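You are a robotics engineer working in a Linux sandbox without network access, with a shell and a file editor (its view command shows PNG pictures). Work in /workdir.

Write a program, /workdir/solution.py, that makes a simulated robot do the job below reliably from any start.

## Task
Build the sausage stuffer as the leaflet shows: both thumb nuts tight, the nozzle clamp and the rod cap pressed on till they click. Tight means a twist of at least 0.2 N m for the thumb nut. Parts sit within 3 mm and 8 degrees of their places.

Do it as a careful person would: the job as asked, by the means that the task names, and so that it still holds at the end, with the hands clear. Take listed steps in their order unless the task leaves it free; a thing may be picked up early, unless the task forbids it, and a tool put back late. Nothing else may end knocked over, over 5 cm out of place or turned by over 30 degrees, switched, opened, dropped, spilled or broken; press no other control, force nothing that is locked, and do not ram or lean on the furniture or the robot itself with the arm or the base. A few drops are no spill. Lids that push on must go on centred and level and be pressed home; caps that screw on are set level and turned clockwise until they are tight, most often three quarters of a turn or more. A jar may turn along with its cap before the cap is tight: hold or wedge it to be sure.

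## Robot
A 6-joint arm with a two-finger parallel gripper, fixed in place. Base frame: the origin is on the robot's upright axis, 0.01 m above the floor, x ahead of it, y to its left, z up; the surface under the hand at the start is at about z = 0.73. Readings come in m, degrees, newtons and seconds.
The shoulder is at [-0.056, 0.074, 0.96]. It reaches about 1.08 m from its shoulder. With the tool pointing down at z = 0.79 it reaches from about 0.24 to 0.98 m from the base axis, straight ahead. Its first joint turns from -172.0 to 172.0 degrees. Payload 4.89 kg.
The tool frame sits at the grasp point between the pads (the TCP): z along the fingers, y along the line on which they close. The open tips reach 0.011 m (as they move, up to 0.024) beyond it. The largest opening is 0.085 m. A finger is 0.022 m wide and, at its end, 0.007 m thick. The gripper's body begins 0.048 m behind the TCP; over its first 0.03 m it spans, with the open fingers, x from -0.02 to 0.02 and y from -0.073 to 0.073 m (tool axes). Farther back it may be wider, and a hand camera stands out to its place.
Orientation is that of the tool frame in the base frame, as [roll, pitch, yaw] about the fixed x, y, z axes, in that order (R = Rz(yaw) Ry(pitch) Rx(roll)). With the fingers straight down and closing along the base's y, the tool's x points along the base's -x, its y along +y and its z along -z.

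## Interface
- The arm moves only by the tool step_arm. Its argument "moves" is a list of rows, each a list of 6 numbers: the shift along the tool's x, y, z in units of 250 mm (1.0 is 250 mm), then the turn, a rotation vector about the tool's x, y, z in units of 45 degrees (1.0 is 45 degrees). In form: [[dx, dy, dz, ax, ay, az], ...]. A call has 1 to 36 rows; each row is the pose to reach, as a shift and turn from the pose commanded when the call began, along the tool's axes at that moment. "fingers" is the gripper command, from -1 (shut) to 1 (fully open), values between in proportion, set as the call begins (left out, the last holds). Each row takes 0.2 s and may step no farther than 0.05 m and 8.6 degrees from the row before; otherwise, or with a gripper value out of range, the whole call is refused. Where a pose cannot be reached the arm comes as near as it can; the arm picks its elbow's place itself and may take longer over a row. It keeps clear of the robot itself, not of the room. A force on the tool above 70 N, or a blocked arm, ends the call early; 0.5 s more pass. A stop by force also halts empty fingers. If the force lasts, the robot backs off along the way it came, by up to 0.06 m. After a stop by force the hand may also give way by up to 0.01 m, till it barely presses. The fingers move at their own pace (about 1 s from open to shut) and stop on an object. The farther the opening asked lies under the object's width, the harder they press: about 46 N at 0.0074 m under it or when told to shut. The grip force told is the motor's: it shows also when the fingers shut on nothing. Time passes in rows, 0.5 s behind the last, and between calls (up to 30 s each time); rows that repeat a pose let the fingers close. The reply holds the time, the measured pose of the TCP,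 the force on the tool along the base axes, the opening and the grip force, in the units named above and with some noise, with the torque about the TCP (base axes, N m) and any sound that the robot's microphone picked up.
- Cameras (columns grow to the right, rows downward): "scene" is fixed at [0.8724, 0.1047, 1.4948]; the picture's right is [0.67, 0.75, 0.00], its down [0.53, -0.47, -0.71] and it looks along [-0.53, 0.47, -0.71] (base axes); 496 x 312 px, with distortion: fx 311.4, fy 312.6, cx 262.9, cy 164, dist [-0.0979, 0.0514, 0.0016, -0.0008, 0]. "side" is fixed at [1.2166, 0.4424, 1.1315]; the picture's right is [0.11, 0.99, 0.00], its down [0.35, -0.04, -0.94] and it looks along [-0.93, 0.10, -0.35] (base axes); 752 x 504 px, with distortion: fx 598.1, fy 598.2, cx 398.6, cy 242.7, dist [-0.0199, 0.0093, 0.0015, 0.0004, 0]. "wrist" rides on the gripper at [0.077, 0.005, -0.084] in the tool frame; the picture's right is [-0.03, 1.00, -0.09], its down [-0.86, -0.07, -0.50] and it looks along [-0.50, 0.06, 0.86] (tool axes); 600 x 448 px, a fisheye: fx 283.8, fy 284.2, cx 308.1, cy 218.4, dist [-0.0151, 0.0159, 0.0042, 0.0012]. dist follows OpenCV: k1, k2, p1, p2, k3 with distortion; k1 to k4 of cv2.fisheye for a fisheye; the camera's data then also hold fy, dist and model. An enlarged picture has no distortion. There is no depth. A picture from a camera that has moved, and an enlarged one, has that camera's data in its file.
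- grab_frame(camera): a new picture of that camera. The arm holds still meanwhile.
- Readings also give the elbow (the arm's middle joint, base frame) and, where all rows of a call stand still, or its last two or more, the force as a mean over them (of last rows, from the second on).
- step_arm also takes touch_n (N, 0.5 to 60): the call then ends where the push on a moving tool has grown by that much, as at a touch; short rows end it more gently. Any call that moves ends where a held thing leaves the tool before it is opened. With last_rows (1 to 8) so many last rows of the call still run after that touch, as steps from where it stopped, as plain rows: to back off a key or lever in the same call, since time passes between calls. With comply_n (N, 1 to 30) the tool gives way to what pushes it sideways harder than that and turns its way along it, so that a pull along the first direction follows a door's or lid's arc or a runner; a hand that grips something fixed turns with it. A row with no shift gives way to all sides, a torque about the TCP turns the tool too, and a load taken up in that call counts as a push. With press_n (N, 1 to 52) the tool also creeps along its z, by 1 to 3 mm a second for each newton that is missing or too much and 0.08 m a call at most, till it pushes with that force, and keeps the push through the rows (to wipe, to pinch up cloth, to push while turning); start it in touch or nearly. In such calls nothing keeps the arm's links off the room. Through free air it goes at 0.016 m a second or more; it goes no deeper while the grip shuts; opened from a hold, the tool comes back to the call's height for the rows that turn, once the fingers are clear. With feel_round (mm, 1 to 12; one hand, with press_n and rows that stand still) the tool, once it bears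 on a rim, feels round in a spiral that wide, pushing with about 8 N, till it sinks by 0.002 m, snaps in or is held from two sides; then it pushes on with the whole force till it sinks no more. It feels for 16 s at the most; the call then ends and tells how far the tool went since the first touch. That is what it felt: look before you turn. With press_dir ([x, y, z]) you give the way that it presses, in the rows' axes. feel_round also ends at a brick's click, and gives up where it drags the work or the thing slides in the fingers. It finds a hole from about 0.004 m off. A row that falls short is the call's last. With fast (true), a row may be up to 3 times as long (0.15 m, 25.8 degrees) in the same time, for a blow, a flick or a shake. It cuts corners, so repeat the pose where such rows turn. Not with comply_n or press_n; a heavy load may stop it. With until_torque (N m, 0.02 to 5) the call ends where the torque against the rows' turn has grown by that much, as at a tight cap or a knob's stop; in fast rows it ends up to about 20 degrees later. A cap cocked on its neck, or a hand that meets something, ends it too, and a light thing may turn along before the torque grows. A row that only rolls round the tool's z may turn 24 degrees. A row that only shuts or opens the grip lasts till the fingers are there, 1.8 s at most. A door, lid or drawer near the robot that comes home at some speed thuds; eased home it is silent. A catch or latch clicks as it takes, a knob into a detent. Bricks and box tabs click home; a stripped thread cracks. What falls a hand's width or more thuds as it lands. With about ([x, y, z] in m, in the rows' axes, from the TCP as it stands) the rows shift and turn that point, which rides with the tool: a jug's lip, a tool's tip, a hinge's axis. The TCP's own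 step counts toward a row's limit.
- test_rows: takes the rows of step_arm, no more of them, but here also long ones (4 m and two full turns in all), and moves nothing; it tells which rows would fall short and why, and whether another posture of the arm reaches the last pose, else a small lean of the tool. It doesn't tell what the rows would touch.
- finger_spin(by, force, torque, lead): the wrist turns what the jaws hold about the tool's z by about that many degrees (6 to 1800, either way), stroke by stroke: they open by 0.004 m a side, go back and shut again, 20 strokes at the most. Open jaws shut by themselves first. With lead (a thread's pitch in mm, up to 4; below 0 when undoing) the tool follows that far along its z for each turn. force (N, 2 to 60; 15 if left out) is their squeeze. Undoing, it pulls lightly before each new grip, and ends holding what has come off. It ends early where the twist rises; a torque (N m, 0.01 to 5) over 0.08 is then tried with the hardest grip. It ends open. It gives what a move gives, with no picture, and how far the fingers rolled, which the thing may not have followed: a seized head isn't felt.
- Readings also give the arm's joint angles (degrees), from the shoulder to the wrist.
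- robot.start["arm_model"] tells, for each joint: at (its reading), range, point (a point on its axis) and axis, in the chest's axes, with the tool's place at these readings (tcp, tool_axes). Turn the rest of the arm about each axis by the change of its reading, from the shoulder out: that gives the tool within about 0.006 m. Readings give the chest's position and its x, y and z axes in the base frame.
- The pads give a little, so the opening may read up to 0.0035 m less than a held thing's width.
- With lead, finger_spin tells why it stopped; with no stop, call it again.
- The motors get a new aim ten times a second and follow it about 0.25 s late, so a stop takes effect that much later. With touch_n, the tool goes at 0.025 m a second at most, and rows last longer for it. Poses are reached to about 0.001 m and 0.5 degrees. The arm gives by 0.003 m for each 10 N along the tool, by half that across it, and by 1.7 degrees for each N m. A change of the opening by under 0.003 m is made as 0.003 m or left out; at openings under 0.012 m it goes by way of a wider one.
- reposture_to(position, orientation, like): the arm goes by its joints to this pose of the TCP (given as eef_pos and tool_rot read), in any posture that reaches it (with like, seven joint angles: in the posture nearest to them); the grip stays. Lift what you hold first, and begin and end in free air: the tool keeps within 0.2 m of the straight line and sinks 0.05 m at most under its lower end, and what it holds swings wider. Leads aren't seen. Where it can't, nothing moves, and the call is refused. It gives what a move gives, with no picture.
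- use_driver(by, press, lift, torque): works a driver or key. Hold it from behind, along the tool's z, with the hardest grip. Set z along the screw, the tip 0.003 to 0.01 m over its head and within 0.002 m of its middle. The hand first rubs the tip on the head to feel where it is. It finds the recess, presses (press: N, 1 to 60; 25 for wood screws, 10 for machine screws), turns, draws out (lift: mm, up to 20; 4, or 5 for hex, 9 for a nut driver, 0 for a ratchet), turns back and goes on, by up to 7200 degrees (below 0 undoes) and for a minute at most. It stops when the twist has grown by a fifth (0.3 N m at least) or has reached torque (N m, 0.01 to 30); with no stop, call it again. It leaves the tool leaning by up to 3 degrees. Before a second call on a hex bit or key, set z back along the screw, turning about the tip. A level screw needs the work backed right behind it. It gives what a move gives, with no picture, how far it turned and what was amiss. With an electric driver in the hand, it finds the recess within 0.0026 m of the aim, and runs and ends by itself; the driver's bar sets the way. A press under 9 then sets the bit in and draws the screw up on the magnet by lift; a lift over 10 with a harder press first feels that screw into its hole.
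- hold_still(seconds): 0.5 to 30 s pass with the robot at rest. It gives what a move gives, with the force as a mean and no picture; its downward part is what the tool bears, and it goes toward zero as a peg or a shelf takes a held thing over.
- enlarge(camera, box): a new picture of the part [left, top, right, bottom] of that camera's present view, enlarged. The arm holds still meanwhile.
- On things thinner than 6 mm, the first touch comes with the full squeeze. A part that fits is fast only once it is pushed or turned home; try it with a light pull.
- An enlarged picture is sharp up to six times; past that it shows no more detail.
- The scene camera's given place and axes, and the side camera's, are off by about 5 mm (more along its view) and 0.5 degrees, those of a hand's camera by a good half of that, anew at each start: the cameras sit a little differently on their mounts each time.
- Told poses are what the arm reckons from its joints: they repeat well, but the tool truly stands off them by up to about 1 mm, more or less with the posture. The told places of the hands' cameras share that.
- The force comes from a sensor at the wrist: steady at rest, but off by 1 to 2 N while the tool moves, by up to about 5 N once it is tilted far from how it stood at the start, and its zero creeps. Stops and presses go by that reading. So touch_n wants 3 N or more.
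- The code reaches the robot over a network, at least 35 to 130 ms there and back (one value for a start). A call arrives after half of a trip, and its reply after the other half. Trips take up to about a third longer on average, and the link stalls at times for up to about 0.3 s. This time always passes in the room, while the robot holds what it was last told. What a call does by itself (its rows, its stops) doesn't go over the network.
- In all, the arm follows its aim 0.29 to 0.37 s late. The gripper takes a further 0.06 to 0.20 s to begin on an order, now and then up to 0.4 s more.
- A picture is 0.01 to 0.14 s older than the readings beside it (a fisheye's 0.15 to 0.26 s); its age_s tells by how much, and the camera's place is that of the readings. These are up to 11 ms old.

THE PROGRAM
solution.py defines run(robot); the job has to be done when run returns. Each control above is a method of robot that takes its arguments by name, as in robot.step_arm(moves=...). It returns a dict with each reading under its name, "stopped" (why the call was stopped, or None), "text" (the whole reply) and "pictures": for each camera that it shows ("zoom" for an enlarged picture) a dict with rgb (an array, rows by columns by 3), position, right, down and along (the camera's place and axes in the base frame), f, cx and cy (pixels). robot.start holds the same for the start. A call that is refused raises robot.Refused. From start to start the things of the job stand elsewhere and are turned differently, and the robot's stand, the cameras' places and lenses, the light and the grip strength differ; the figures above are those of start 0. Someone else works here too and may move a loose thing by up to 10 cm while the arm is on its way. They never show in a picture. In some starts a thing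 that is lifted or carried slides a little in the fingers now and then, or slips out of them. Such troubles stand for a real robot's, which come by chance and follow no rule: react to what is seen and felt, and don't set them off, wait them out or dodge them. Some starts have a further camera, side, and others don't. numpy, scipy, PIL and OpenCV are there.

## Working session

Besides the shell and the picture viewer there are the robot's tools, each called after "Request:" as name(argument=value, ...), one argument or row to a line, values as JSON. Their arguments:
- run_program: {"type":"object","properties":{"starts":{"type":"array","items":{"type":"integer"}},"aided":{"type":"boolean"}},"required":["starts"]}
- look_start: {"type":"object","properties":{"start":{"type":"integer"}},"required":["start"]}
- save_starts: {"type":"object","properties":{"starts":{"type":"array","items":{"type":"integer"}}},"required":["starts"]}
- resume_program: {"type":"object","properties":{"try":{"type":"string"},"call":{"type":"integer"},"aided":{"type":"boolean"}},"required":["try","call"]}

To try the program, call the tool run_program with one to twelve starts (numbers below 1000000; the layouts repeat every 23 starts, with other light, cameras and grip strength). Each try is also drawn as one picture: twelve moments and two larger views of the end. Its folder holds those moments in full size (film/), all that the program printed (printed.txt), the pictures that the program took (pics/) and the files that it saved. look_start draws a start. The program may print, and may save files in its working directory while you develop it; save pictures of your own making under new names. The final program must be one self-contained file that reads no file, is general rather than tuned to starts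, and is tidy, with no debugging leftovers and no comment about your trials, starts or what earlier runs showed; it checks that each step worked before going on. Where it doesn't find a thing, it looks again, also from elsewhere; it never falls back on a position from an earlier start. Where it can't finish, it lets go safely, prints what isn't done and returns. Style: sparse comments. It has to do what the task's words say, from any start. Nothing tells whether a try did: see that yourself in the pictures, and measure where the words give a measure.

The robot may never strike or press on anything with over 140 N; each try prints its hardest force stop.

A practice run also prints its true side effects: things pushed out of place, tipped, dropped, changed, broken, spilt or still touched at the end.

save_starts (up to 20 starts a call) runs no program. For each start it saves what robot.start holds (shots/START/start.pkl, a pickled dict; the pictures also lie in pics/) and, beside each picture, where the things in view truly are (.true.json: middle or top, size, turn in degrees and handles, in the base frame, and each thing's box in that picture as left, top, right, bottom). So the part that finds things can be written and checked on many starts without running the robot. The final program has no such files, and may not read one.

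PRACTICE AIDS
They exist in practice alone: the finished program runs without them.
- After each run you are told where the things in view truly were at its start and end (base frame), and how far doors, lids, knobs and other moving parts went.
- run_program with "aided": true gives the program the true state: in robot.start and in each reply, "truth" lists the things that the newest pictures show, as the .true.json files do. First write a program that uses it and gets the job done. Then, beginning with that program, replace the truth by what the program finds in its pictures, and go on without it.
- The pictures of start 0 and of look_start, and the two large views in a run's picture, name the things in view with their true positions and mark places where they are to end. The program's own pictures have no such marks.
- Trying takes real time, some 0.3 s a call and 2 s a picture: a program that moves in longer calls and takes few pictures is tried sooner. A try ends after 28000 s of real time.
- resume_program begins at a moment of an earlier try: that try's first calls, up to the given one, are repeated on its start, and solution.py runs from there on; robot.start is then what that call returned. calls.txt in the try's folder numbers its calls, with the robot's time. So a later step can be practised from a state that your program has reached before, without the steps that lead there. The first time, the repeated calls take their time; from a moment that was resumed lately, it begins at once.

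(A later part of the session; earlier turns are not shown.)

```bash
cd /workdir && cat src/10_geometry.py src/20_kit.py
```

```text
"""Builds the sausage stuffer. Lengths are in mm, angles in degrees, forces in N."""
from collections import namedtuple
from functools import cache
from itertools import chain, islice, product

import cv2
import numpy as np
from scipy.spatial import cKDTree
from scipy.spatial.transform import Rotation

X, Y, Z = np.eye(3)
LIFT = 0.08
norm = np.linalg.norm


# ---------------------------------------------------------------- geometry

def unit(v):
    v = np.asarray(v, float)
    return v / (norm(v, axis=-1, keepdims=True) + 1e-12)


def spin(vector):
    """Rotation matrix of a rotation vector in radians."""
    return cv2.Rodrigues(np.asarray(vector, float))[0]


def turn(axis, degrees):
    return spin(unit(axis) * np.radians(degrees))


def turn_vector(R):
    return Rotation.from_matrix(R).as_rotvec(degrees=True)


def angle(a, b):
    return np.degrees(np.arccos(np.clip(unit(a) @ unit(b), -1, 1)))


def swing(a, b):
    """The least rotation that takes direction a to direction b."""
    axis = np.cross(a, b)
    if norm(axis) < 1e-9:
        axis = np.cross(a, X if abs(a[0]) < 0.9 else Y)
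    return turn(axis, angle(a, b))


def heading(v):
    return np.degrees(np.arctan2(v[1], v[0]))


def spread(a, b, step):
    """Points at the middles of equal pieces of the line from a to b."""
    n = max(1, int(round(norm(b - a) / step)))
    return a + ((np.arange(n) + 0.5) / n)[:, None] * (b - a)


def spokes(radius, step):
    a = np.linspace(0, 2 * np.pi, max(10, int(2 * np.pi * radius / step)), endpoint=False)
    return np.stack([np.cos(a), np.sin(a), 0 * a], 1)


class Pose:
    def __init__(self, p=(0, 0, 0), R=None):
        self.p = np.array(p, float)
        self.R = np.eye(3) if R is None else R

    def __matmul__(self, other):
        if isinstance(other, Pose):
            return Pose(self.p + self.R @ other.p, self.R @ other.R)
        return np.asarray(other, float) @ self.R.T + self.p

    def __add__(self, shift):
        return Pose(self.p + shift, self.R)

    @property
    def inv(self):
        return Pose(-self.p @ self.R, self.R.T)

    @property
    def axis(self):
        return self.R[:, 2]

    def turned(self, R, about):
        return Pose(about + R @ (self.p - about), R @ self.R)

    def toward(self, other, share):
        rotation = np.radians(turn_vector(self.R.T @ other.R))
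        return Pose(self.p + share * (other.p - self.p), self.R @ spin(share * rotation))

    def gap(self, other):
        return norm(other.p - self.p), norm(turn_vector(self.R.T @ other.R))


class Lathe:
    """Solid of revolution; corners (r, z[, chamfer]) run counter-clockwise. At z = soft it has no crease."""

    def __init__(self, corners, x=0, y=0, soft=np.inf):
        self.at, self.soft = Pose([x, y, 0]), soft
        plain = np.array([c[:2] for c in corners], float)
        cut = []
        for i, c in enumerate(corners):
            if not any(c[2:]):
                cut.append(plain[i])
            else:
                cut += [plain[i] + c[2] * unit(plain[j % len(plain)] - plain[i]) for j in (i - 1, i + 1)]
        self.plain, self.cut = plain, np.array(cut)

    def outline(self, eye, step, fine):
        """Edge points, their tangents, small steps off the surface, and which lie on the silhouette."""
        v = self.cut if fine else self.plain
        d = unit(np.roll(v, -1, 0) - v)
        normals = np.stack([d[:, 1], -d[:, 0]], 1)
        far, bearing = np.hypot(eye[0], eye[1]), np.arctan2(eye[1], eye[0])
        for i, (r, z) in enumerate(v):
            if r <= 0:
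                continue
            out = spokes(r, step)
            sight = np.stack([out @ eye - r, np.full(len(out), eye[2] - z)], 1)
            before, after = sight @ normals[i - 1] > 0, sight @ normals[i] > 0
            seen = before ^ after if abs(z - self.soft) < 0.01 else before | after
            out, mid = out[seen], LIFT * unit(normals[i - 1] + normals[i])
            yield r * out + z * Z, out[:, [1, 0, 2]] * [-1, 1, 0], mid[0] * out + mid[1] * Z, (before ^ after)[seen]
            (nr, nz), (r2, z2) = normals[i], v[(i + 1) % len(v)]
            offset = nr * r - nz * (eye[2] - z)
            if nr > 0.3 and z2 - z > 1.5 and abs(offset) < nr * far:
                for a in bearing + np.arccos(offset / (nr * far)) * np.array([-1, 1]):
                    out = np.array([np.cos(a), np.sin(a), 0])
                    P = spread(r * out + z * Z, r2 * out + z2 * Z, step / max(0.2, far / norm(eye - z * Z)))
                    ones = np.ones((len(P), 1))
                    yield P, ones * (d[i, 0] * out + d[i, 1] * Z), ones * LIFT * out, ones[:, 0] > 0

    def blocks(self, P, D, fine=False):
        """Which of the lines from P to P + D cross the surface."""
        a = self.cut if fine else self.plain
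        b = np.roll(a, -1, 0)
        flat = np.abs(a[:, 1] - b[:, 1]) < 1e-6
        side = ~flat & (a[:, 0] + b[:, 0] > 0)
        pp, pd, dd = ((u[:, :2] * w[:, :2]).sum(1)[:, None] for u, w in ((P, P), (P, D), (D, D)))
        pz, dz = P[:, 2:], D[:, 2:] + 1e-9
        t = (a[flat, 1] - pz) / dz
        r2 = pp + t * (2 * pd + t * dd)
        hit = ((t > 0) & (t < 1) & ((r2 - a[flat, 0] ** 2) * (r2 - b[flat, 0] ** 2) < 0)).any(1)
        a, b = a[side], b[side]
        k = (b[:, 0] - a[:, 0]) / (b[:, 1] - a[:, 1])
        r0, r1 = a[:, 0] + k * (pz - a[:, 1]), k * dz
        qa, qb = dd - r1 * r1 + 1e-9, pd - r0 * r1
        disc = qb * qb - qa * (pp - r0 * r0)
        root = np.sqrt(np.maximum(disc, 0))
        for t in ((-qb - root) / qa, (-qb + root) / qa):
            z = pz + t * dz
            hit |= ((disc > 0) & (t > 0) & (t < 1) & ((z - a[:, 1]) * (z - b[:, 1]) < 0)).any(1)
        return hit

    def skin(self, step):
        """Surface points and their normals."""
        for a, b in zip(self.plain, np.roll(self.plain, -1, 0)):
            d = unit(b - a)
            for r, z in spread(a, b, step) if a[0] + b[0] > 0 else ():
                out = spokes(r, step)
                yield r * out + z * Z, d[1] * out - d[0] * Z

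    def corners(self):
        (r, top), bottom = self.plain.max(0), self.plain[:, 1].min()
        return np.array([[-r, -r, bottom], [r, r, top]])

    def rims(self, step):
        return [r * spokes(r, step) + z * Z for r, z in self.plain if r > 0]

    def distance(self, P):
        q = np.column_stack([norm(P[:, :2], axis=1), P[:, 2]])[:, None] - self.plain
        d = np.roll(self.plain, -1, 0) - self.plain
        t = np.clip((q * d).sum(2) / (d * d).sum(1), 0, 1)
        gaps = norm(q - t[..., None] * d, axis=2)[:, 2 * self.plain[:, 0] + d[:, 0] > 0].min(1)
        t = q[..., 1] / (d[:, 1] + 1e-9)
        return np.where(((t > 0) & (t < 1) & (q[..., 0] < t * d[:, 0])).sum(1) % 2, -gaps, gaps)


class Block:
    """Box with rounded edges and upright holes (x, radius) along its middle line."""

    def __init__(self, xs, ys, zs, rounding=0.0, holes=(), at=None):
        self.at = at or Pose()
        self.lo, self.hi = np.sort(np.array([xs, ys, zs], float)).T
        self.rounding, self.holes = rounding, holes

    def edges(self):
        for k in range(3):
            i, j = (k + 1) % 3, (k + 2) % 3
            for si in (-1, 1):
                for sj in (-1, 1):
                    m, n, t = si * np.eye(3)[i], sj * np.eye(3)[j], np.eye(3)[k]
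                    mid, half = (self.lo + self.hi) / 2, (self.hi - self.lo) / 2
                    yield mid + half * (m + n - t), mid + half * (m + n + t), m, n

    def outline(self, eye, step, fine):
        for a, b, m, n in self.edges():
            first, second = (eye - a) @ m > 0, (eye - a) @ n > 0
            if first or second:
                t = unit(b - a)
                P = spread(a, b, step / max(0.2, np.sqrt(1 - (t @ unit(eye - a)) ** 2)))
                ones = np.ones((len(P), 1))
                out = unit(np.cross(t, eye - a) if first != second else m + n)
                inset = self.rounding * (m + n - out * np.sign(out @ (m + n)))
                yield P - inset, ones * t, ones * (inset + LIFT * (m + n)), np.full(len(P), first != second)
        for z, up in ((self.lo[2], -1), (self.hi[2], 1)):
            for x, r in self.holes if (eye[2] - z) * up > 0 else ():
                out = spokes(r, step)
                yield r * out + [x, 0, z], out[:, [1, 0, 2]] * [-1, 1, 0], 0 * out + LIFT * up * Z, out[:, 2] == 0

    def blocks(self, P, D, fine=False):
        a, b = (self.lo - P) / (D + 1e-9), (self.hi - P) / (D + 1e-9)
        near, far = np.minimum(a, b).max(1), np.maximum(a, b).min(1)
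        return (near < far) & (far > 0) & (near < 1)

    def skin(self, step):
        for k in range(3):
            i, j = (k + 1) % 3, (k + 2) % 3
            u, v = np.meshgrid(*(spread(self.lo[[m]], self.hi[[m]], step) for m in (i, j)))
            for level, sign in ((self.lo[k], -1), (self.hi[k], 1)):
                P = np.zeros((u.size, 3))
                P[:, i], P[:, j], P[:, k] = u.ravel(), v.ravel(), level
                for x, r in self.holes:
                    P = P[np.hypot(P[:, 0] - x, P[:, 1]) > r]
                yield P, 0 * P + sign * np.eye(3)[k]

    def corners(self):
        return np.array(list(product(*zip(self.lo, self.hi))))

    def rims(self, step):
        return [np.linspace(a, b, int(norm(b - a) / step) + 2) for a, b, _, _ in self.edges()]

    def distance(self, P):
        q = np.maximum(self.lo - P, P - self.hi)
        return norm(np.maximum(q, 0), axis=1) + np.minimum(q.max(1), 0)


Grip = namedtuple("Grip", "low high width x y yaw", defaults=(0, 0, 0))


class Shape:
    """Solids that make up one thing. Its grips close along y, turned by their yaw, to `squeeze` under their width."""

    def __init__(self, solids, colour="any", grips=(), two_way=False, limp=False, squeeze=np.inf):
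        self.solids, self.colour, self.grips = solids, colour, grips
        self.two_way, self.limp, self.squeeze = two_way, limp, squeeze
        self.round = len(solids) == 1 and isinstance(solids[0], Lathe)
        self.corners = box = np.concatenate([s.at @ s.corners() for s in solids])
        self.size, self.middle = np.ptp(box, axis=0), (box.min(0) + box.max(0)) / 2
        self.extent = np.hypot(*self.size[::2]) / 2

    @cache
    def skin(self, step):
        pieces = [(s.at @ P, N @ s.at.R.T) for s in self.solids for P, N in s.skin(step)]
        return [np.concatenate(c) for c in zip(*pieces)]

    @cache
    def rims(self, step):
        return np.concatenate([s.at @ P for s in self.solids for P in s.rims(step)])


class Body:
    """A shape at a pose and a scale."""

    def __init__(self, shape, pose, scale=1.0):
        self.shape, self.pose, self.scale = shape, pose, scale
        self.size, self.middle, self.extent = scale * shape.size, self.world(shape.middle), scale * shape.extent

    def moved(self, pose):
        return Body(self.shape, pose, self.scale)

    def __add__(self, shift):
        return self.moved(self.pose + shift)

    def local(self, P):
        return (self.pose.inv @ P) / self.scale

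    def world(self, P):
        return self.pose @ (np.asarray(P, float) * self.scale)

    def hides(self, P, eye, fine=False):
        hidden = np.zeros(len(P), bool)
        if not (norm(np.cross(unit(P - eye), self.middle - eye), axis=1) < norm(self.size) / 2).any():
            return hidden
        P, eye = self.local(P), self.local(eye)
        for s in self.shape.solids:
            hidden |= s.blocks(s.at.inv @ P, (eye - P) @ s.at.R, fine)
        return hidden

    def outline(self, eye, step, fine=True):
        pieces = [(s.at @ P, T @ s.at.R.T, N @ s.at.R.T, rim) for s in self.shape.solids
                  for P, T, N, rim in s.outline(s.at.inv @ self.local(eye), step, fine)]
        P, T, N, rim = (np.concatenate(c) for c in zip(*pieces))
        seen = ~self.hides(self.world(P + N), eye, fine)
        return self.world(P[seen]), T[seen] @ self.pose.R.T, rim[seen]

    def skin(self, step):
        P, N = self.shape.skin(step)
        return self.world(P), N @ self.pose.R.T

    def rims(self, step=2.0):
        return self.world(self.shape.rims(step))

    def cloud(self, step=6.0):
        return np.concatenate([self.rims(step / 2), self.skin(step)[0]])

    @property
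    def foot(self):
        return self.rims()[:, 2].min()

    @property
    def top(self):
        return self.rims()[:, 2].max()

    def distance(self, P):
        P = self.local(P)
        return self.scale * np.min([s.distance(s.at.inv @ P) for s in self.shape.solids], axis=0)


# ---------------------------------------------------------------- the kit, at nominal size

def ring(bore, radius, height, lead=1.2):
    return [Lathe([(bore, 0, lead), (radius, 0, 0.5), (radius, height, 0.5), (bore, height, lead)])]


def post(radius, z0, z1, chamfer, x=0, y=0):
    return Lathe([(0, z0), (radius, z0), (radius, z1, chamfer), (0, z1)], x, y, z1 - chamfer)


def nozzle(radius):
    return [Lathe([(radius - 3, 0, 0.7), (16, 0), (16, 5), (radius, 5), (radius, 79.7), (radius - 3, 79.7, 0.7)])]


def flanged(bore, lower, step, upper, height):
    shoulder = [(lower, step), (upper, step, 0.5)] if upper > lower else [(lower, step, 0.5), (upper, step)]
    return [Lathe([(bore, 0, 1.2), (lower, 0, 0.5), *shoulder, (upper, height, 0.5), (bore, height, 1.2)])]


def both_sides(make):
    return [make(side) for side in (-1, 1)]


SHAPES = {
    "yoke": Shape([Block((-88, 88), (-18, 18), (0, 12), 0.3, ((-72, 4.8), (0, 10.7), (72, 4.8)))], "red",
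                  [Grip(0, 12, 36, x) for x in (0, -15, 15, -32, 32)], True),
    "gasket": Shape(ring(39.4, 46, 6), "black", [Grip(0, 6, 8, y=42.7)], True, limp=True),
    "seal": Shape(ring(28.7, 38.4, 8), "orange", [Grip(0, 8, 10.5, y=33.3)], True),
    "piston": Shape([Lathe([(0, 4.5), (10.7, 4.5), (10.7, 0), (37.6, 0), (37.6, 8), (28, 8), (28, 16, 1.2), (6, 16),
                            (6, 135, 1), (4, 135), (4, 163, 1), (0, 163)], soft=14.8)], "pale", [Grip(60, 135, 12)]),
    "barrel": Shape(ring(39.4, 42.6, 95), "any", [Grip(0, 95, 4.8, y=40.7)], True),
    "disc": Shape(flanged(6.75, 36.4, 4, 13, 18), "pale", [Grip(4, 18, 26), Grip(0, 4, 72.8)]),
    "blue nozzle": Shape(nozzle(14), "blue", [Grip(5, 80, 28)]),
    "white nozzle": Shape(nozzle(11), "pale", [Grip(5, 80, 22)]),
    "yellow nozzle": Shape(nozzle(8), "yellow", [Grip(5, 80, 16)]),
    "palm grip": Shape(ring(4.55, 28, 18), "wood", [Grip(0, 18, 56)], True),
    "sleeve": Shape(ring(4.6, 9.5, 74.7), "black", [Grip(0, 74.7, 19)], True),
    "clamp": Shape([Block((-27, 27), (-9, 9), (0, 13), 0.3, ((-19, 3.8), (19, 3.8)))], "black",
                   [Grip(0, 13, 18), Grip(0, 13, 54, yaw=90)], True),
    "buffer": Shape(ring(6.8, 14, 14), "green", [Grip(0, 14, 28)], True, squeeze=3),
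    "bush": Shape(flanged(6.75, 10, 11, 16, 21), "yellow", [Grip(11, 21, 32), Grip(0, 11, 20)]),
    "nut": Shape([Lathe([(4.35, 0, 0.8), (9, 0), (9, 5), (14.77, 5), (14.77, 17), (4.35, 17, 0.8)])], "black",
                 [Grip(5, 17, 29.5)]),
    "cap": Shape([Lathe([(4.3, 0), (10, 0), (10, 11.5), (9, 14.7), (4.5, 18), (0, 18), (0, 11), (4.3, 11)], soft=18)],
                 "red", [Grip(0, 12, 20)]),
    "washer": Shape(ring(4.55, 11, 3, 0.8), "pale", [Grip(0, 3, 22)], True),
}
BASE = Shape([Block((-105, 105), (-105, 65), (2.5, 12), 2.3), post(47.1, 12, 46, 0.2), post(38.3, 46, 62, 1.3),
              post(9.9, 62, 66, 1.15), post(10, 12, 30, 1, 78, -75), post(4, 12, 30, 1, -78, -75),
              Block((-16, 16), (-57.8, -42), (12, 44), 1), Block((-8, 8), (-103, -97), (12, 17), 0.5),
              *both_sides(lambda s: Lathe([(0, 12), (12.9, 12), (9.4, 72), (0, 72)], 72 * s)),
              *both_sides(lambda s: post(4, 72, 179.4, 1, 72 * s)),
              *both_sides(lambda s: Block((11.9 * s, 26 * s), (-74, -64.9), (12, 46), 1)),
              *both_sides(lambda s: post(3, 46, 55, 0.8, 19 * s, -69.4))], "red")
BOARD = Block((-350, 350), (-200, 120), (-9, 0))
STICK, PITCH, TIGHT = 7.6, 1.25, 0.3
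STICKS = Shape([Block((x - 4, x + 4), (y - half, y + half), (0, STICK)) for x, y, half in (
    (-215, 60, 40), (-147, 60, 40), (262, 62, 32), (319, 62, 32), (192, -36, 21), (283, -36, 21),
    (135, -160, 14), (191, -160, 14))] + [post(4, 0, 24, 0.5, x, -100) for x in (150, 200)], "wood")
LABEL = np.array(list(product(range(-30, 31, 2), range(53, 62, 2), [12.3])))
KEEP_OUT = Shape([Block((-260, 340), (0, 400), (0, 330), at=Pose([0, 135, -9], turn(X, -22))),
                  Block((-900, -470), (0, 500), (-9, 130)), Block((-900, 900), (330, 900), (-9, 900))])

# gate: height above its place at which a part starts to engage; drop: how far above it the hand may let go;
# firm: whether the part is held so that it can be pushed.
Step = namedtuple("Step", "name place gate drop action firm", defaults=(0, "lay", True))
STEPS = [
    Step("white nozzle", Pose([0, -58.9, 28], turn(X, 90)), 33, firm=False),
    Step("clamp", Pose([0, -69.4, 46]), 9, action="click"),
    Step("gasket", Pose([0, 0, 46]), 16, 19.5, "tamp", False),
    Step("piston", Pose([0, 0, 62.3]), 4),
    Step("seal", Pose([0, 0, 70.3]), 8, 11, "tamp", False),
    Step("disc", Pose([0, 0, 78.3]), 119),
    Step("barrel", Pose([0, 0, 52]), 30, firm=False),
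    *both_sides(lambda s: Step("sleeve", Pose([-72 * s, 0, 72]), 107.4)),
    Step("yoke", Pose([0, 0, 147]), 32.4),
    Step("bush", Pose([0, 0, 148]), 49),
    *both_sides(lambda s: Step("washer", Pose([-72 * s, 0, 159]), 20.4, 4)),
    *both_sides(lambda s: Step("nut", Pose([-72 * s, 0, 162]), 17.4, 7, "screw")),
    Step("buffer", Pose([0, 0, 169]), 28),
    Step("palm grip", Pose([0, 0, 197.3]), 28),
    Step("cap", Pose([0, 0, 215.3]), 10, action="click"),
    Step("blue nozzle", Pose([78, -75, 12]), 18),
    Step("yellow nozzle", Pose([-78, -75, 12]), 18),
]
```

```bash
cd /workdir && cat src/30_vision.py src/35_scene.py
```

```text
# ---------------------------------------------------------------- pictures

class View:
    """A picture with its camera; `mount` corrects the camera's told pose."""

    def __init__(self, data, mount=None, white=150.0):
        self.data, self.rgb, self.white, self.screens = data, data["rgb"], white, []
        u, _, vt = np.linalg.svd(np.column_stack([data["right"], data["down"], data["along"]]))
        self.told = Pose(1000 * np.asarray(data["position"]), u @ vt)
        self.pose = self.told @ (mount or Pose())
        self.focus = np.array([data["f"], data.get("fy", data["f"])])
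        self.centre = np.array([data["cx"], data["cy"]]) - 0.5
        self.size = np.array(self.rgb.shape[1::-1])
        self.maps = {}

    def project(self, P):
        x, y, z = np.moveaxis(self.pose.inv @ P, -1, 0)
        k, model = self.data.get("dist"), self.data.get("model")
        if model == "fisheye":
            r = np.hypot(x, y) + 1e-9
            t = np.arctan2(r, z)
            t = t * (1 + k[0] * t ** 2 + k[1] * t ** 4 + k[2] * t ** 6 + k[3] * t ** 8)
            u, v = x / r * t, y / r * t
        else:
            u, v = x / np.maximum(z, 1e-3), y / np.maximum(z, 1e-3)
            if k is not None:
                r2 = np.minimum(u * u + v * v, 2)
                g = 1 + k[0] * r2 + k[1] * r2 ** 2 + k[4] * r2 ** 3
                u, v = (u * g + 2 * k[2] * u * v + k[3] * (r2 + 2 * u * u),
                        v * g + 2 * k[3] * u * v + k[2] * (r2 + 2 * v * v))
        return np.stack([u, v], -1) * self.focus + self.centre

    def inside(self, uv, margin=0):
        return ((uv >= margin) & (uv <= self.size - 1 - margin)).all(-1)

    def sees(self, P, others=()):
        seen = self.inside(self.project(P), 3)
        for body in self.screens + list(others):
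            if seen.any():
                seen[seen] = ~body.hides(P[seen], self.pose.p)
        return seen

    def grain(self, p):
        """Millimetres per pixel at a point."""
        across = unit(np.cross(p - self.pose.p, self.pose.R[:, 1]))
        return 1 / max(norm(self.project(p + across) - self.project(p)), 1e-3)

    def sample(self, uv):
        uv = uv.astype(np.float32)
        return cv2.remap(self.rgb, uv[..., 0], uv[..., 1], cv2.INTER_LINEAR,
                         borderMode=cv2.BORDER_REPLICATE).astype(np.float32)

    def edge_maps(self, slack):
        """For eight directions: the strongest edge of that direction within `slack` pixels."""
        if "edges" not in self.maps:
            image = cv2.GaussianBlur(self.rgb.astype(np.float32), (0, 0), 0.8)
            gx, gy = (hue_weighted(cv2.Sobel(image, -1, *d) / 4, image) for d in ((1, 0), (0, 1)))
            xx, yy, xy = (gx * gx).sum(2), (gy * gy).sum(2), (gx * gy).sum(2)
            power = np.sqrt(np.hypot(xx - yy, 2 * xy))
            power = np.maximum(power - 0.8 * cv2.blur(np.minimum(power, 0.15), (9, 9)), 0)
            self.maps["edges"] = ((255 * edge_strength(1.4 * power)).astype(np.uint8),
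                                  (np.arctan2(2 * xy, xx - yy) / np.pi * 64 % 128).astype(np.uint8))
        if slack not in self.maps:
            strength, direction = self.maps["edges"]
            kernel = cv2.getStructuringElement(cv2.MORPH_ELLIPSE, (2 * slack + 1,) * 2)
            off = np.abs((np.arange(129) + 0.5 - 16 * np.arange(8)[:, None] + 64) % 128 - 64)
            shares = np.clip(2.2 - off / 8, 0, 1).astype(np.float32)
            near = (cv2.dilate((strength * share[direction]).astype(np.uint8), kernel) for share in shares)
            self.maps[slack] = np.stack([cv2.blur(m, (slack | 1,) * 2)[::2, ::2] for m in near])
        return self.maps[slack]

    def colour_map(self, colour):
        if colour not in self.maps:
            small = cv2.blur(self.rgb, (3, 3))[::2, ::2]
            self.maps[colour] = (255 * looks(colour, small / self.white)).astype(np.uint8)[None]
        return self.maps[colour]

    def gather(self, maps, layers, P, shifts):
        """Sum of half-size maps under the points P, and how many were in the picture, for each shift."""
        K = np.array([[self.focus[0], 0, self.centre[0] + 1], [0, self.focus[1], self.centre[1] + 1], [0, 0, 2]])
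        a, b = ((self.pose.inv @ P) @ K.T).astype(np.float32), (shifts @ self.pose.R @ K.T).astype(np.float32)
        depth = np.maximum(a[:, 2, None] + b[:, 2], 1)
        u, v = (((a[:, k, None] + b[:, k]) / depth).astype(np.int32) for k in (0, 1))
        _, rows, columns = maps.shape
        inside = (u >= 0) & (u < columns) & (v >= 0) & (v < rows)
        index = (v * columns + u) * inside
        if "open" not in self.maps:
            mask = np.ones((rows, columns), np.uint8)
            for body in self.screens:
                for solid in body.shape.solids:
                    corners = self.project(body.world(solid.at @ solid.corners())) / 2
                    cv2.fillConvexPoly(mask, cv2.convexHull(np.clip(corners, -9999, 9999).astype(np.int32)), 0)
            self.maps["open"] = mask.ravel() > 0
        inside &= self.maps["open"][index]
        return (maps.ravel()[index + (layers * rows * columns)[:, None]] * inside).sum(0) / 255, inside.sum(0)


def hue_weighted(change, level):
    """A relative colour change; hue counts for more than brightness, which shadows alter."""
    change = change / (level + 30)
    grey = change.mean(-1, keepdims=True)
    return 0.58 * grey + 1.4 * (change - grey)


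def edge_strength(contrast):
    return contrast ** 2 / (contrast ** 2 + 0.1 ** 2)


def ramp(x, zero, one):
    return np.clip((x - zero) / (one - zero), 0, 1)


HUES = {"red": (3, 12), "orange": (25, 9), "yellow": (48, 14), "green": (118, 20), "blue": (222, 18)}


def looks(colour, rgb):
    """How far pixels have a named colour; white is (1, 1, 1)."""
    hue, saturation, value = np.moveaxis(cv2.cvtColor(rgb.astype(np.float32), cv2.COLOR_RGB2HSV), -1, 0)
    if colour == "black":
        return ramp(value, 0.6, 0.38) * ramp(saturation * value, 0.17, 0.08)
    if colour == "pale":
        return ramp(value, 0.35, 0.55) * ramp(saturation, 0.3, 0.17)
    if colour == "wood":
        return ramp(value, 0.35, 0.55) * ramp(abs(saturation - 0.48), 0.35, 0.2) * ramp(abs(hue - 38), 30, 18)
    if colour == "any":
        return 0.9 + 0 * value
    middle, width = HUES[colour]
    strong = ramp(saturation, 0.45, 0.65) if middle < 90 else ramp(saturation, 0.2, 0.4)
    return ramp(abs((hue - middle + 180) % 360 - 180), width + 9, width) * strong * ramp(value, 0.05, 0.15)


def match_edges(view, P, T, reach):
    """Looks for an edge across each outline point: direction, offset in mm, and strength."""
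    across = unit(np.cross(P - view.pose.p, T))
    uv = view.project(P)
    tangent = unit(view.project(P + 0.1 * T) - uv)
    normal = tangent[:, ::-1] * [-1, 1]
    per_mm = ((view.project(P + 0.1 * across) - uv) * normal).sum(1) * 10
    pixels = reach * np.median(np.abs(per_mm))
    stride = max(1.0, pixels / 20)
    count = int(np.ceil(pixels / stride)) + 3
    steps = np.arange(-count, count + 1) * stride
    line = uv[:, None] + steps[:, None] * normal[:, None]
    strips = view.sample(np.concatenate([line + k * tangent[:, None] for k in (-3, -1.5, 0, 1.5, 3)], 1))
    profile = strips.reshape(len(P), 5, -1, 3).mean(1)
    change = profile[:, 2:] - profile[:, :-2]
    sharp = norm(change, axis=2)
    contrast = norm(hue_weighted(change, (profile[:, 2:] + profile[:, :-2]) / 2), axis=2)[:, 1:-1]
    left, mid, right = sharp[:, :-2], sharp[:, 1:-1], sharp[:, 2:]
    peak = (mid >= left) & (mid > right)
    offset = (steps[2:-2] + stride * 0.5 * (right - left) / np.maximum(2 * mid - left - right, 1e-6)) / per_mm[:, None]
    strength = np.where(peak, edge_strength(contrast), 0)
    pull = strength * np.exp(-0.5 * np.minimum(offset / (0.6 * reach), 9) ** 2)
    best = np.arange(len(P)), pull.argmax(1)
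    return across, np.clip(offset[best], -3 * reach, 3 * reach), strength[best]


def edge_evidence(body, view, reach, others):
    """Visible outline points with the edges found across them, or None."""
    grain = view.grain(body.pose.p)
    P, T, rim = body.outline(view.pose.p, max(3 * grain, body.extent / 30), fine=reach <= 1.5)
    seen = view.sees(P, others)
    if seen.sum() < 8:
        return None
    reach = max(reach, 1.5 * grain)
    across, offset, strength = match_edges(view, P[seen], T[seen], reach)
    return P[seen], across, offset, strength, np.where(rim[seen], 1, 0.5), grain, reach


def fit(body, views, reaches=(3, 2, 1.2, 0.7, 0.5), others=(), shift=10.0, tilt=20.0, yaw=20.0, grow=0.0,
        mount=None):
    """Moves a body onto its edges in the views.

    shift, tilt, yaw and grow say how far it may be off. With `mount`, the
    camera's seat on its bracket is found too, and returned beside the body.
    """
    free = mount is not None
    doubt = np.array([*np.broadcast_to(shift, 3), *np.radians([tilt, tilt, yaw]), grow,
                      3 * free, 3 * free, 6 * free, *[0.01 * free] * 3, *[0.15] * (3 * len(views))]) + 1e-7
    total = np.zeros(len(doubt))
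    for reach in reaches:
        A, b = np.diag(doubt ** -2), -total / doubt ** 2
        pivot = body.middle
        for i, view in enumerate(views):
            own = np.r_[:13, 13 + 3 * i:16 + 3 * i]
            if free:
                view.pose = view.told @ mount
            evidence = edge_evidence(body.moved(body.pose + total[own[13:]]), view, reach, others)
            if evidence is None:
                continue
            P, g, offset, strength, worth, grain, within = evidence
            J = np.column_stack([g, np.cross(P - pivot, g), ((P - body.pose.p) * g).sum(1), -g @ view.pose.R,
                                 -np.cross(P - view.pose.p, g) @ view.pose.R, g])
            w = strength * worth / (1 + (2.5 * offset / within) ** 2) / (0.1 + grain ** 2 + (0.5 * reach) ** 2)
            A[np.ix_(own, own)] += J.T @ (J * w[:, None])
            b[own] += J.T @ (w * offset)
        x = np.linalg.solve(A, b)
        total += x
        body = Body(body.shape, body.pose.turned(spin(x[3:6]), pivot) + x[:3], body.scale * (1 + x[6]))
        if free:
            mount = mount @ Pose(x[7:10], spin(x[10:13]))
    return (body, mount) if free else body


def support(body, views, others=()):
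    """The share of a body's outline that lies on sharp edges."""
    found = total = 0
    for view in views:
        evidence = edge_evidence(body, view, 0.6, others)
        if evidence is not None:
            _, _, offset, strength, worth, grain, _ = evidence
            found += (worth * strength * np.exp(-0.5 * offset ** 2 / (0.06 + 0.6 * grain ** 2))).sum()
            total += worth.sum()
    return found / (total + 3)


def facing(body, eye, count):
    """About `count` surface points that the eye sees."""
    P, N = body.skin(body.shape.extent / 8)
    share = np.maximum((unit(eye - P) * N).sum(1) - 0.2, 0) * ~body.hides(P + LIFT * N, eye)
    return P[np.searchsorted(np.cumsum(share), (np.arange(count) + 0.5) / count * share.sum())]


def tint(body, views, others=()):
    """How far a body shows its colour."""
    found = []
    for view in views:
        P = facing(body, view.pose.p, 40)
        P = P[view.sees(P, others)]
        if len(P):
            found += list(looks(body.shape.colour, view.sample(view.project(P)[None]) / view.white)[0])
    return sum(found) / (len(found) + 1)


def merit(body, views, others=()):
    return support(body, views, others) * (0.3 + 0.7 * min(1, 1.2 * tint(body, views, others)))


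def scan(body, views, shifts, slack):
    """How well a body suits the views at each of many shifts."""
    edges, tints = np.zeros((2, 2, len(shifts)))
    views = [view for view in views if view.inside(view.project(body.middle + shifts[::7])).any()]
    for view in views:
        P = facing(body, view.pose.p, 16)
        tints += np.divide(view.gather(view.colour_map(body.shape.colour), np.zeros(len(P), int), P, shifts), len(P))
    shade = tints[0] / (tints[1] + 0.1)
    for view in views if shade.max() > 0.15 else ():
        P, T, _ = body.outline(view.pose.p, body.extent / 5, fine=False)
        du, dv = (view.project(P + T) - view.project(P)).T
        layers = np.round(np.arctan2(du, -dv) / np.pi * 8).astype(int) % 8
        pixels = min((2, 3, 5, 8, 13), key=lambda n: abs(n - slack / view.grain(body.middle)))
        edges += np.divide(view.gather(view.edge_maps(pixels), layers, P, shifts), len(P))
    return edges[0] / (edges[1] + 0.3) * (0.2 + 0.8 * shade)


def grid(half, step):
    u, v = np.meshgrid(*[np.arange(-half, half + 0.01, step)] * 2)
    return np.column_stack([u.ravel(), v.ravel(), 0 * u.ravel()])


# ---------------------------------------------------------------- what lies where

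class Scene:
    """The base with its board, the loose parts and the fitted ones."""

    def __init__(self, base):
        self.base, self.scale = base, base.scale
        self.sticks, self.keep_out = (Body(shape, base.pose, base.scale) for shape in (STICKS, KEEP_OUT))
        self.loose, self.fitted, self.doubted = [], [], []

    def bodies(self, *without):
        return [body for body in [self.base] + self.fitted + self.loose if body not in without]

    def lacking(self, shape):
        """How many parts of a shape are still to be fitted, but not known to lie anywhere."""
        wanted = sum(SHAPES[step.name] is shape for step in STEPS[len(self.fitted):])
        return max(wanted - sum(part.shape is shape for part in self.loose), 0)

    def ground(self, P, blur=0.0, inset=0.0):
        """Height of the base plate, the board or the table under points."""
        P, plate = self.base.local(P) * [1, 1, 0], BASE.solids[0]
        height = (BOARD.lo[2] * ramp(BOARD.distance(P - 4 * Z) + inset, 0, blur + 0.01)
                  + plate.hi[2] * (plate.distance(P + 6 * Z) + inset < 0))
        return self.base.pose.p[2] + self.scale * height

    def goal(self, step):
        place = Pose(step.place.p * self.scale, step.place.R)
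        return Body(SHAPES[step.name], self.base.pose @ place, self.scale)

    def rise(self, body):
        """How far a body has to rise to be free of all that stands under it or through it."""
        P = np.concatenate([other.rims() for other in [self.base] + self.fitted])
        outline = cv2.convexHull(body.rims()[:, :2].astype(np.float32))[:, 0]
        sides = unit(np.roll(outline, -1, 0) - outline)[:, ::-1] * [1, -1]
        under = (P[:, :2] @ sides.T - (outline * sides).sum(1)).max(1) < 8
        return max(P[under, 2].max(initial=0) - body.foot, 0)

    def white(self, views):
        """The colour of the base's paper label."""
        P = self.base.world(LABEL)
        found = []
        for view in views:
            seen = view.sees(P, [self.base])
            if seen.mean() > 0.4:
                rgb = view.sample(view.project(P[seen])[None])[0]
                found.append(rgb[rgb.sum(1) >= np.median(rgb.sum(1))].mean(0))
        return np.median(found, axis=0)

    def attitudes(self, shape):
        """Groups of ways in which a part may lie, the likely ones first."""
        step = min(25, 570 / shape.extent)
        if not shape.round:
            leans = [[np.eye(3)], [turn(X, 90), turn(Y, 90)]] + [
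                [turn(X, 25 * i) @ turn(Y, step * j) for i, j in ((k, 0), (-k, 0), (0, k), (0, -k))] for k in range(1, 6)]
            return [[turn(Z, yaw) @ R for R in group for yaw in np.arange(0, 180, 0.8 * step)] for group in leans]
        hull = cv2.convexHull(shape.solids[0].plain.astype(np.float32))[:, 0]
        rests = {0} | {round(angle(-X[:2], a - b)) for a, b in zip(hull, np.roll(hull, -1, 0))
                       if b[1] >= a[1] and norm(b - a) > shape.extent / 5 - 3}
        tilts = np.linspace(0, 90 if shape.two_way else 180, round((90 if shape.two_way else 180) / step) + 1)
        off = np.round(np.abs(tilts[:, None] - list(rests)).min(1) / step)
        groups = [[0], [tilt for tilt in rests if 0 < tilt <= tilts[-1]]] + [tilts[off == k] for k in range(1, 6)]
        return [[turn(Z, yaw) @ turn(X, tilt) for tilt in group
                 for yaw in np.linspace(0, 360, int(360 / step * np.sin(np.radians(tilt))) + 1, endpoint=False)]
                for group in groups]

    def shows_colour(self, shape, views, tile, levels):
        """Whether the views agree on something of a part's colour in a tile."""
        flat = grid(60 + shape.extent // 8 * 4, 4)
        P = tile * [1, 1, 0] + flat + self.ground(tile + flat)[:, None] * Z
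        P = np.concatenate([P + height * Z for height in np.arange(3, max(levels) + 30, 8)])
        found, seen = np.sum([view.gather(view.colour_map(shape.colour), np.zeros(1, int), np.zeros((1, 3)), P)
                              for view in views], axis=0)
        return (found / (seen + 0.2)).max() > 0.4

    def proposals(self, shape, attitudes, views, tiles, levels):
        flat = grid(60, 4 if shape.extent < 35 else 6)
        found = []
        for R, tile in product(attitudes, tiles):
            body = Body(shape, Pose(R=R), self.scale)
            body += tile * [1, 1, 0] - [*body.middle[:2], body.foot - self.base.pose.p[2]]
            rise = self.ground(tile + flat, shape.extent) - self.base.pose.p[2] + (3 if shape.size[2] < 12.5 else 0)
            shifts = np.concatenate([flat + (rise[:, None] + level) * Z for level in levels])
            scores = scan(body, views, shifts, 3 if shape.extent < 35 else 5)
            scores *= 0.55 + 0.45 * ramp(self.keep_out.distance(body.middle + shifts), -15, 0)
            for _ in range(2 + len(levels)):
                best = scores.argmax()
                found.append((scores[best], body + shifts[best]))
                scores[norm(shifts - shifts[best], axis=1) < 16] = 0
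        found.sort(key=lambda pair: -pair[0])
        free = (body for score, body in found if score > 0.12 and not self.clashes(body, self.bodies()))
        return list(islice(free, 10 + 2 * len(levels)))

    def clashes(self, body, known):
        """Whether a body takes the place of another, or lies under the ground or behind the leaflet."""
        P = body.rims(4.0)
        if (P[:, 2] < self.ground(P) - 7).mean() > 0.15 or self.keep_out.distance(P).max() < -10:
            return True
        for other in known:
            if norm(other.middle - body.middle) < body.extent + 1.4 * other.extent:
                if other.shape is body.shape and norm(other.middle - body.middle) < body.size.min() / 2 + 4:
                    return True
                inside = -1.5 if other is self.base or other in self.fitted else 2.5
                if max((other.distance(P) < inside).mean(), (body.distance(other.rims(4.0)) < inside).mean()) > 0.35:
                    return True
        return False

    def hover(self, body, known):
        """How far a body is from resting on something; below zero if it is sunk into the ground."""
        P = body.cloud()
        gap = (P[:, 2] - self.ground(P, 0, 1.5)).min()
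        for other in known + [self.sticks]:
            if gap > 1 and norm(other.middle - body.middle) < body.extent + 1.4 * other.extent:
                gap = min(gap, abs(other.distance(P).min()))
        return gap

    def refine(self, body, views, known, reaches=(5, 4, 3, 2, 1.5, 1, 0.7, 0.5)):
        """A body fitted to the views, after the score that it gets."""
        views, best = [view for view in views if view.inside(view.project(body.middle), -20)], 0
        for _ in range(4):
            seen = fit(body, views, reaches, known, shift=6, tilt=10)
            gain = merit(seen, views, known) - best
            if gain > 0:
                best, body = best + gain, seen
            if gain < 0.02 or best < 0.2:
                break
        doubts = sum(old.shape is body.shape and norm(old.middle - body.middle) < 6 for old in self.doubted)
        return best * (0.5 + 0.5 * ramp(abs(self.hover(body, known)), 4.5, 2)) * 0.85 ** doubts, body

    def search(self, shape, count, views, tiles, levels=(0,), least=0.33, depth=4):
        """Adds up to `count` parts of a shape that the views show in the tiles; returns their scores."""
        found, known = [], self.bodies()
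        tiles = [tile for tile in tiles if views and self.shows_colour(shape, views, tile, levels)]
        for attitudes in self.attitudes(shape)[:depth]:
            found += [self.refine(body, views, known) for body in self.proposals(shape, attitudes, views, tiles, levels)]
            found.sort(key=lambda pair: -pair[0])
            chosen = {}
            for score, body in found:
                if score > least and len(chosen) < count and not self.clashes(body, known + list(chosen)):
                    chosen[body] = score
            if len(chosen) == count and min(chosen.values()) > (0.55 if shape.extent < 25 else 0.45):
                break
        self.loose += chosen
        return chosen

    def tiles(self, centre, radius):
        """Middles of squares that cover the table about a point."""
        cells = centre + grid(720, 120)
        local = self.base.local(cells)
        return cells[(norm(cells - centre, axis=1) < radius) & (local[:, 0] > -500) & (np.abs(local[:, 1] + 30) < 280)]
```

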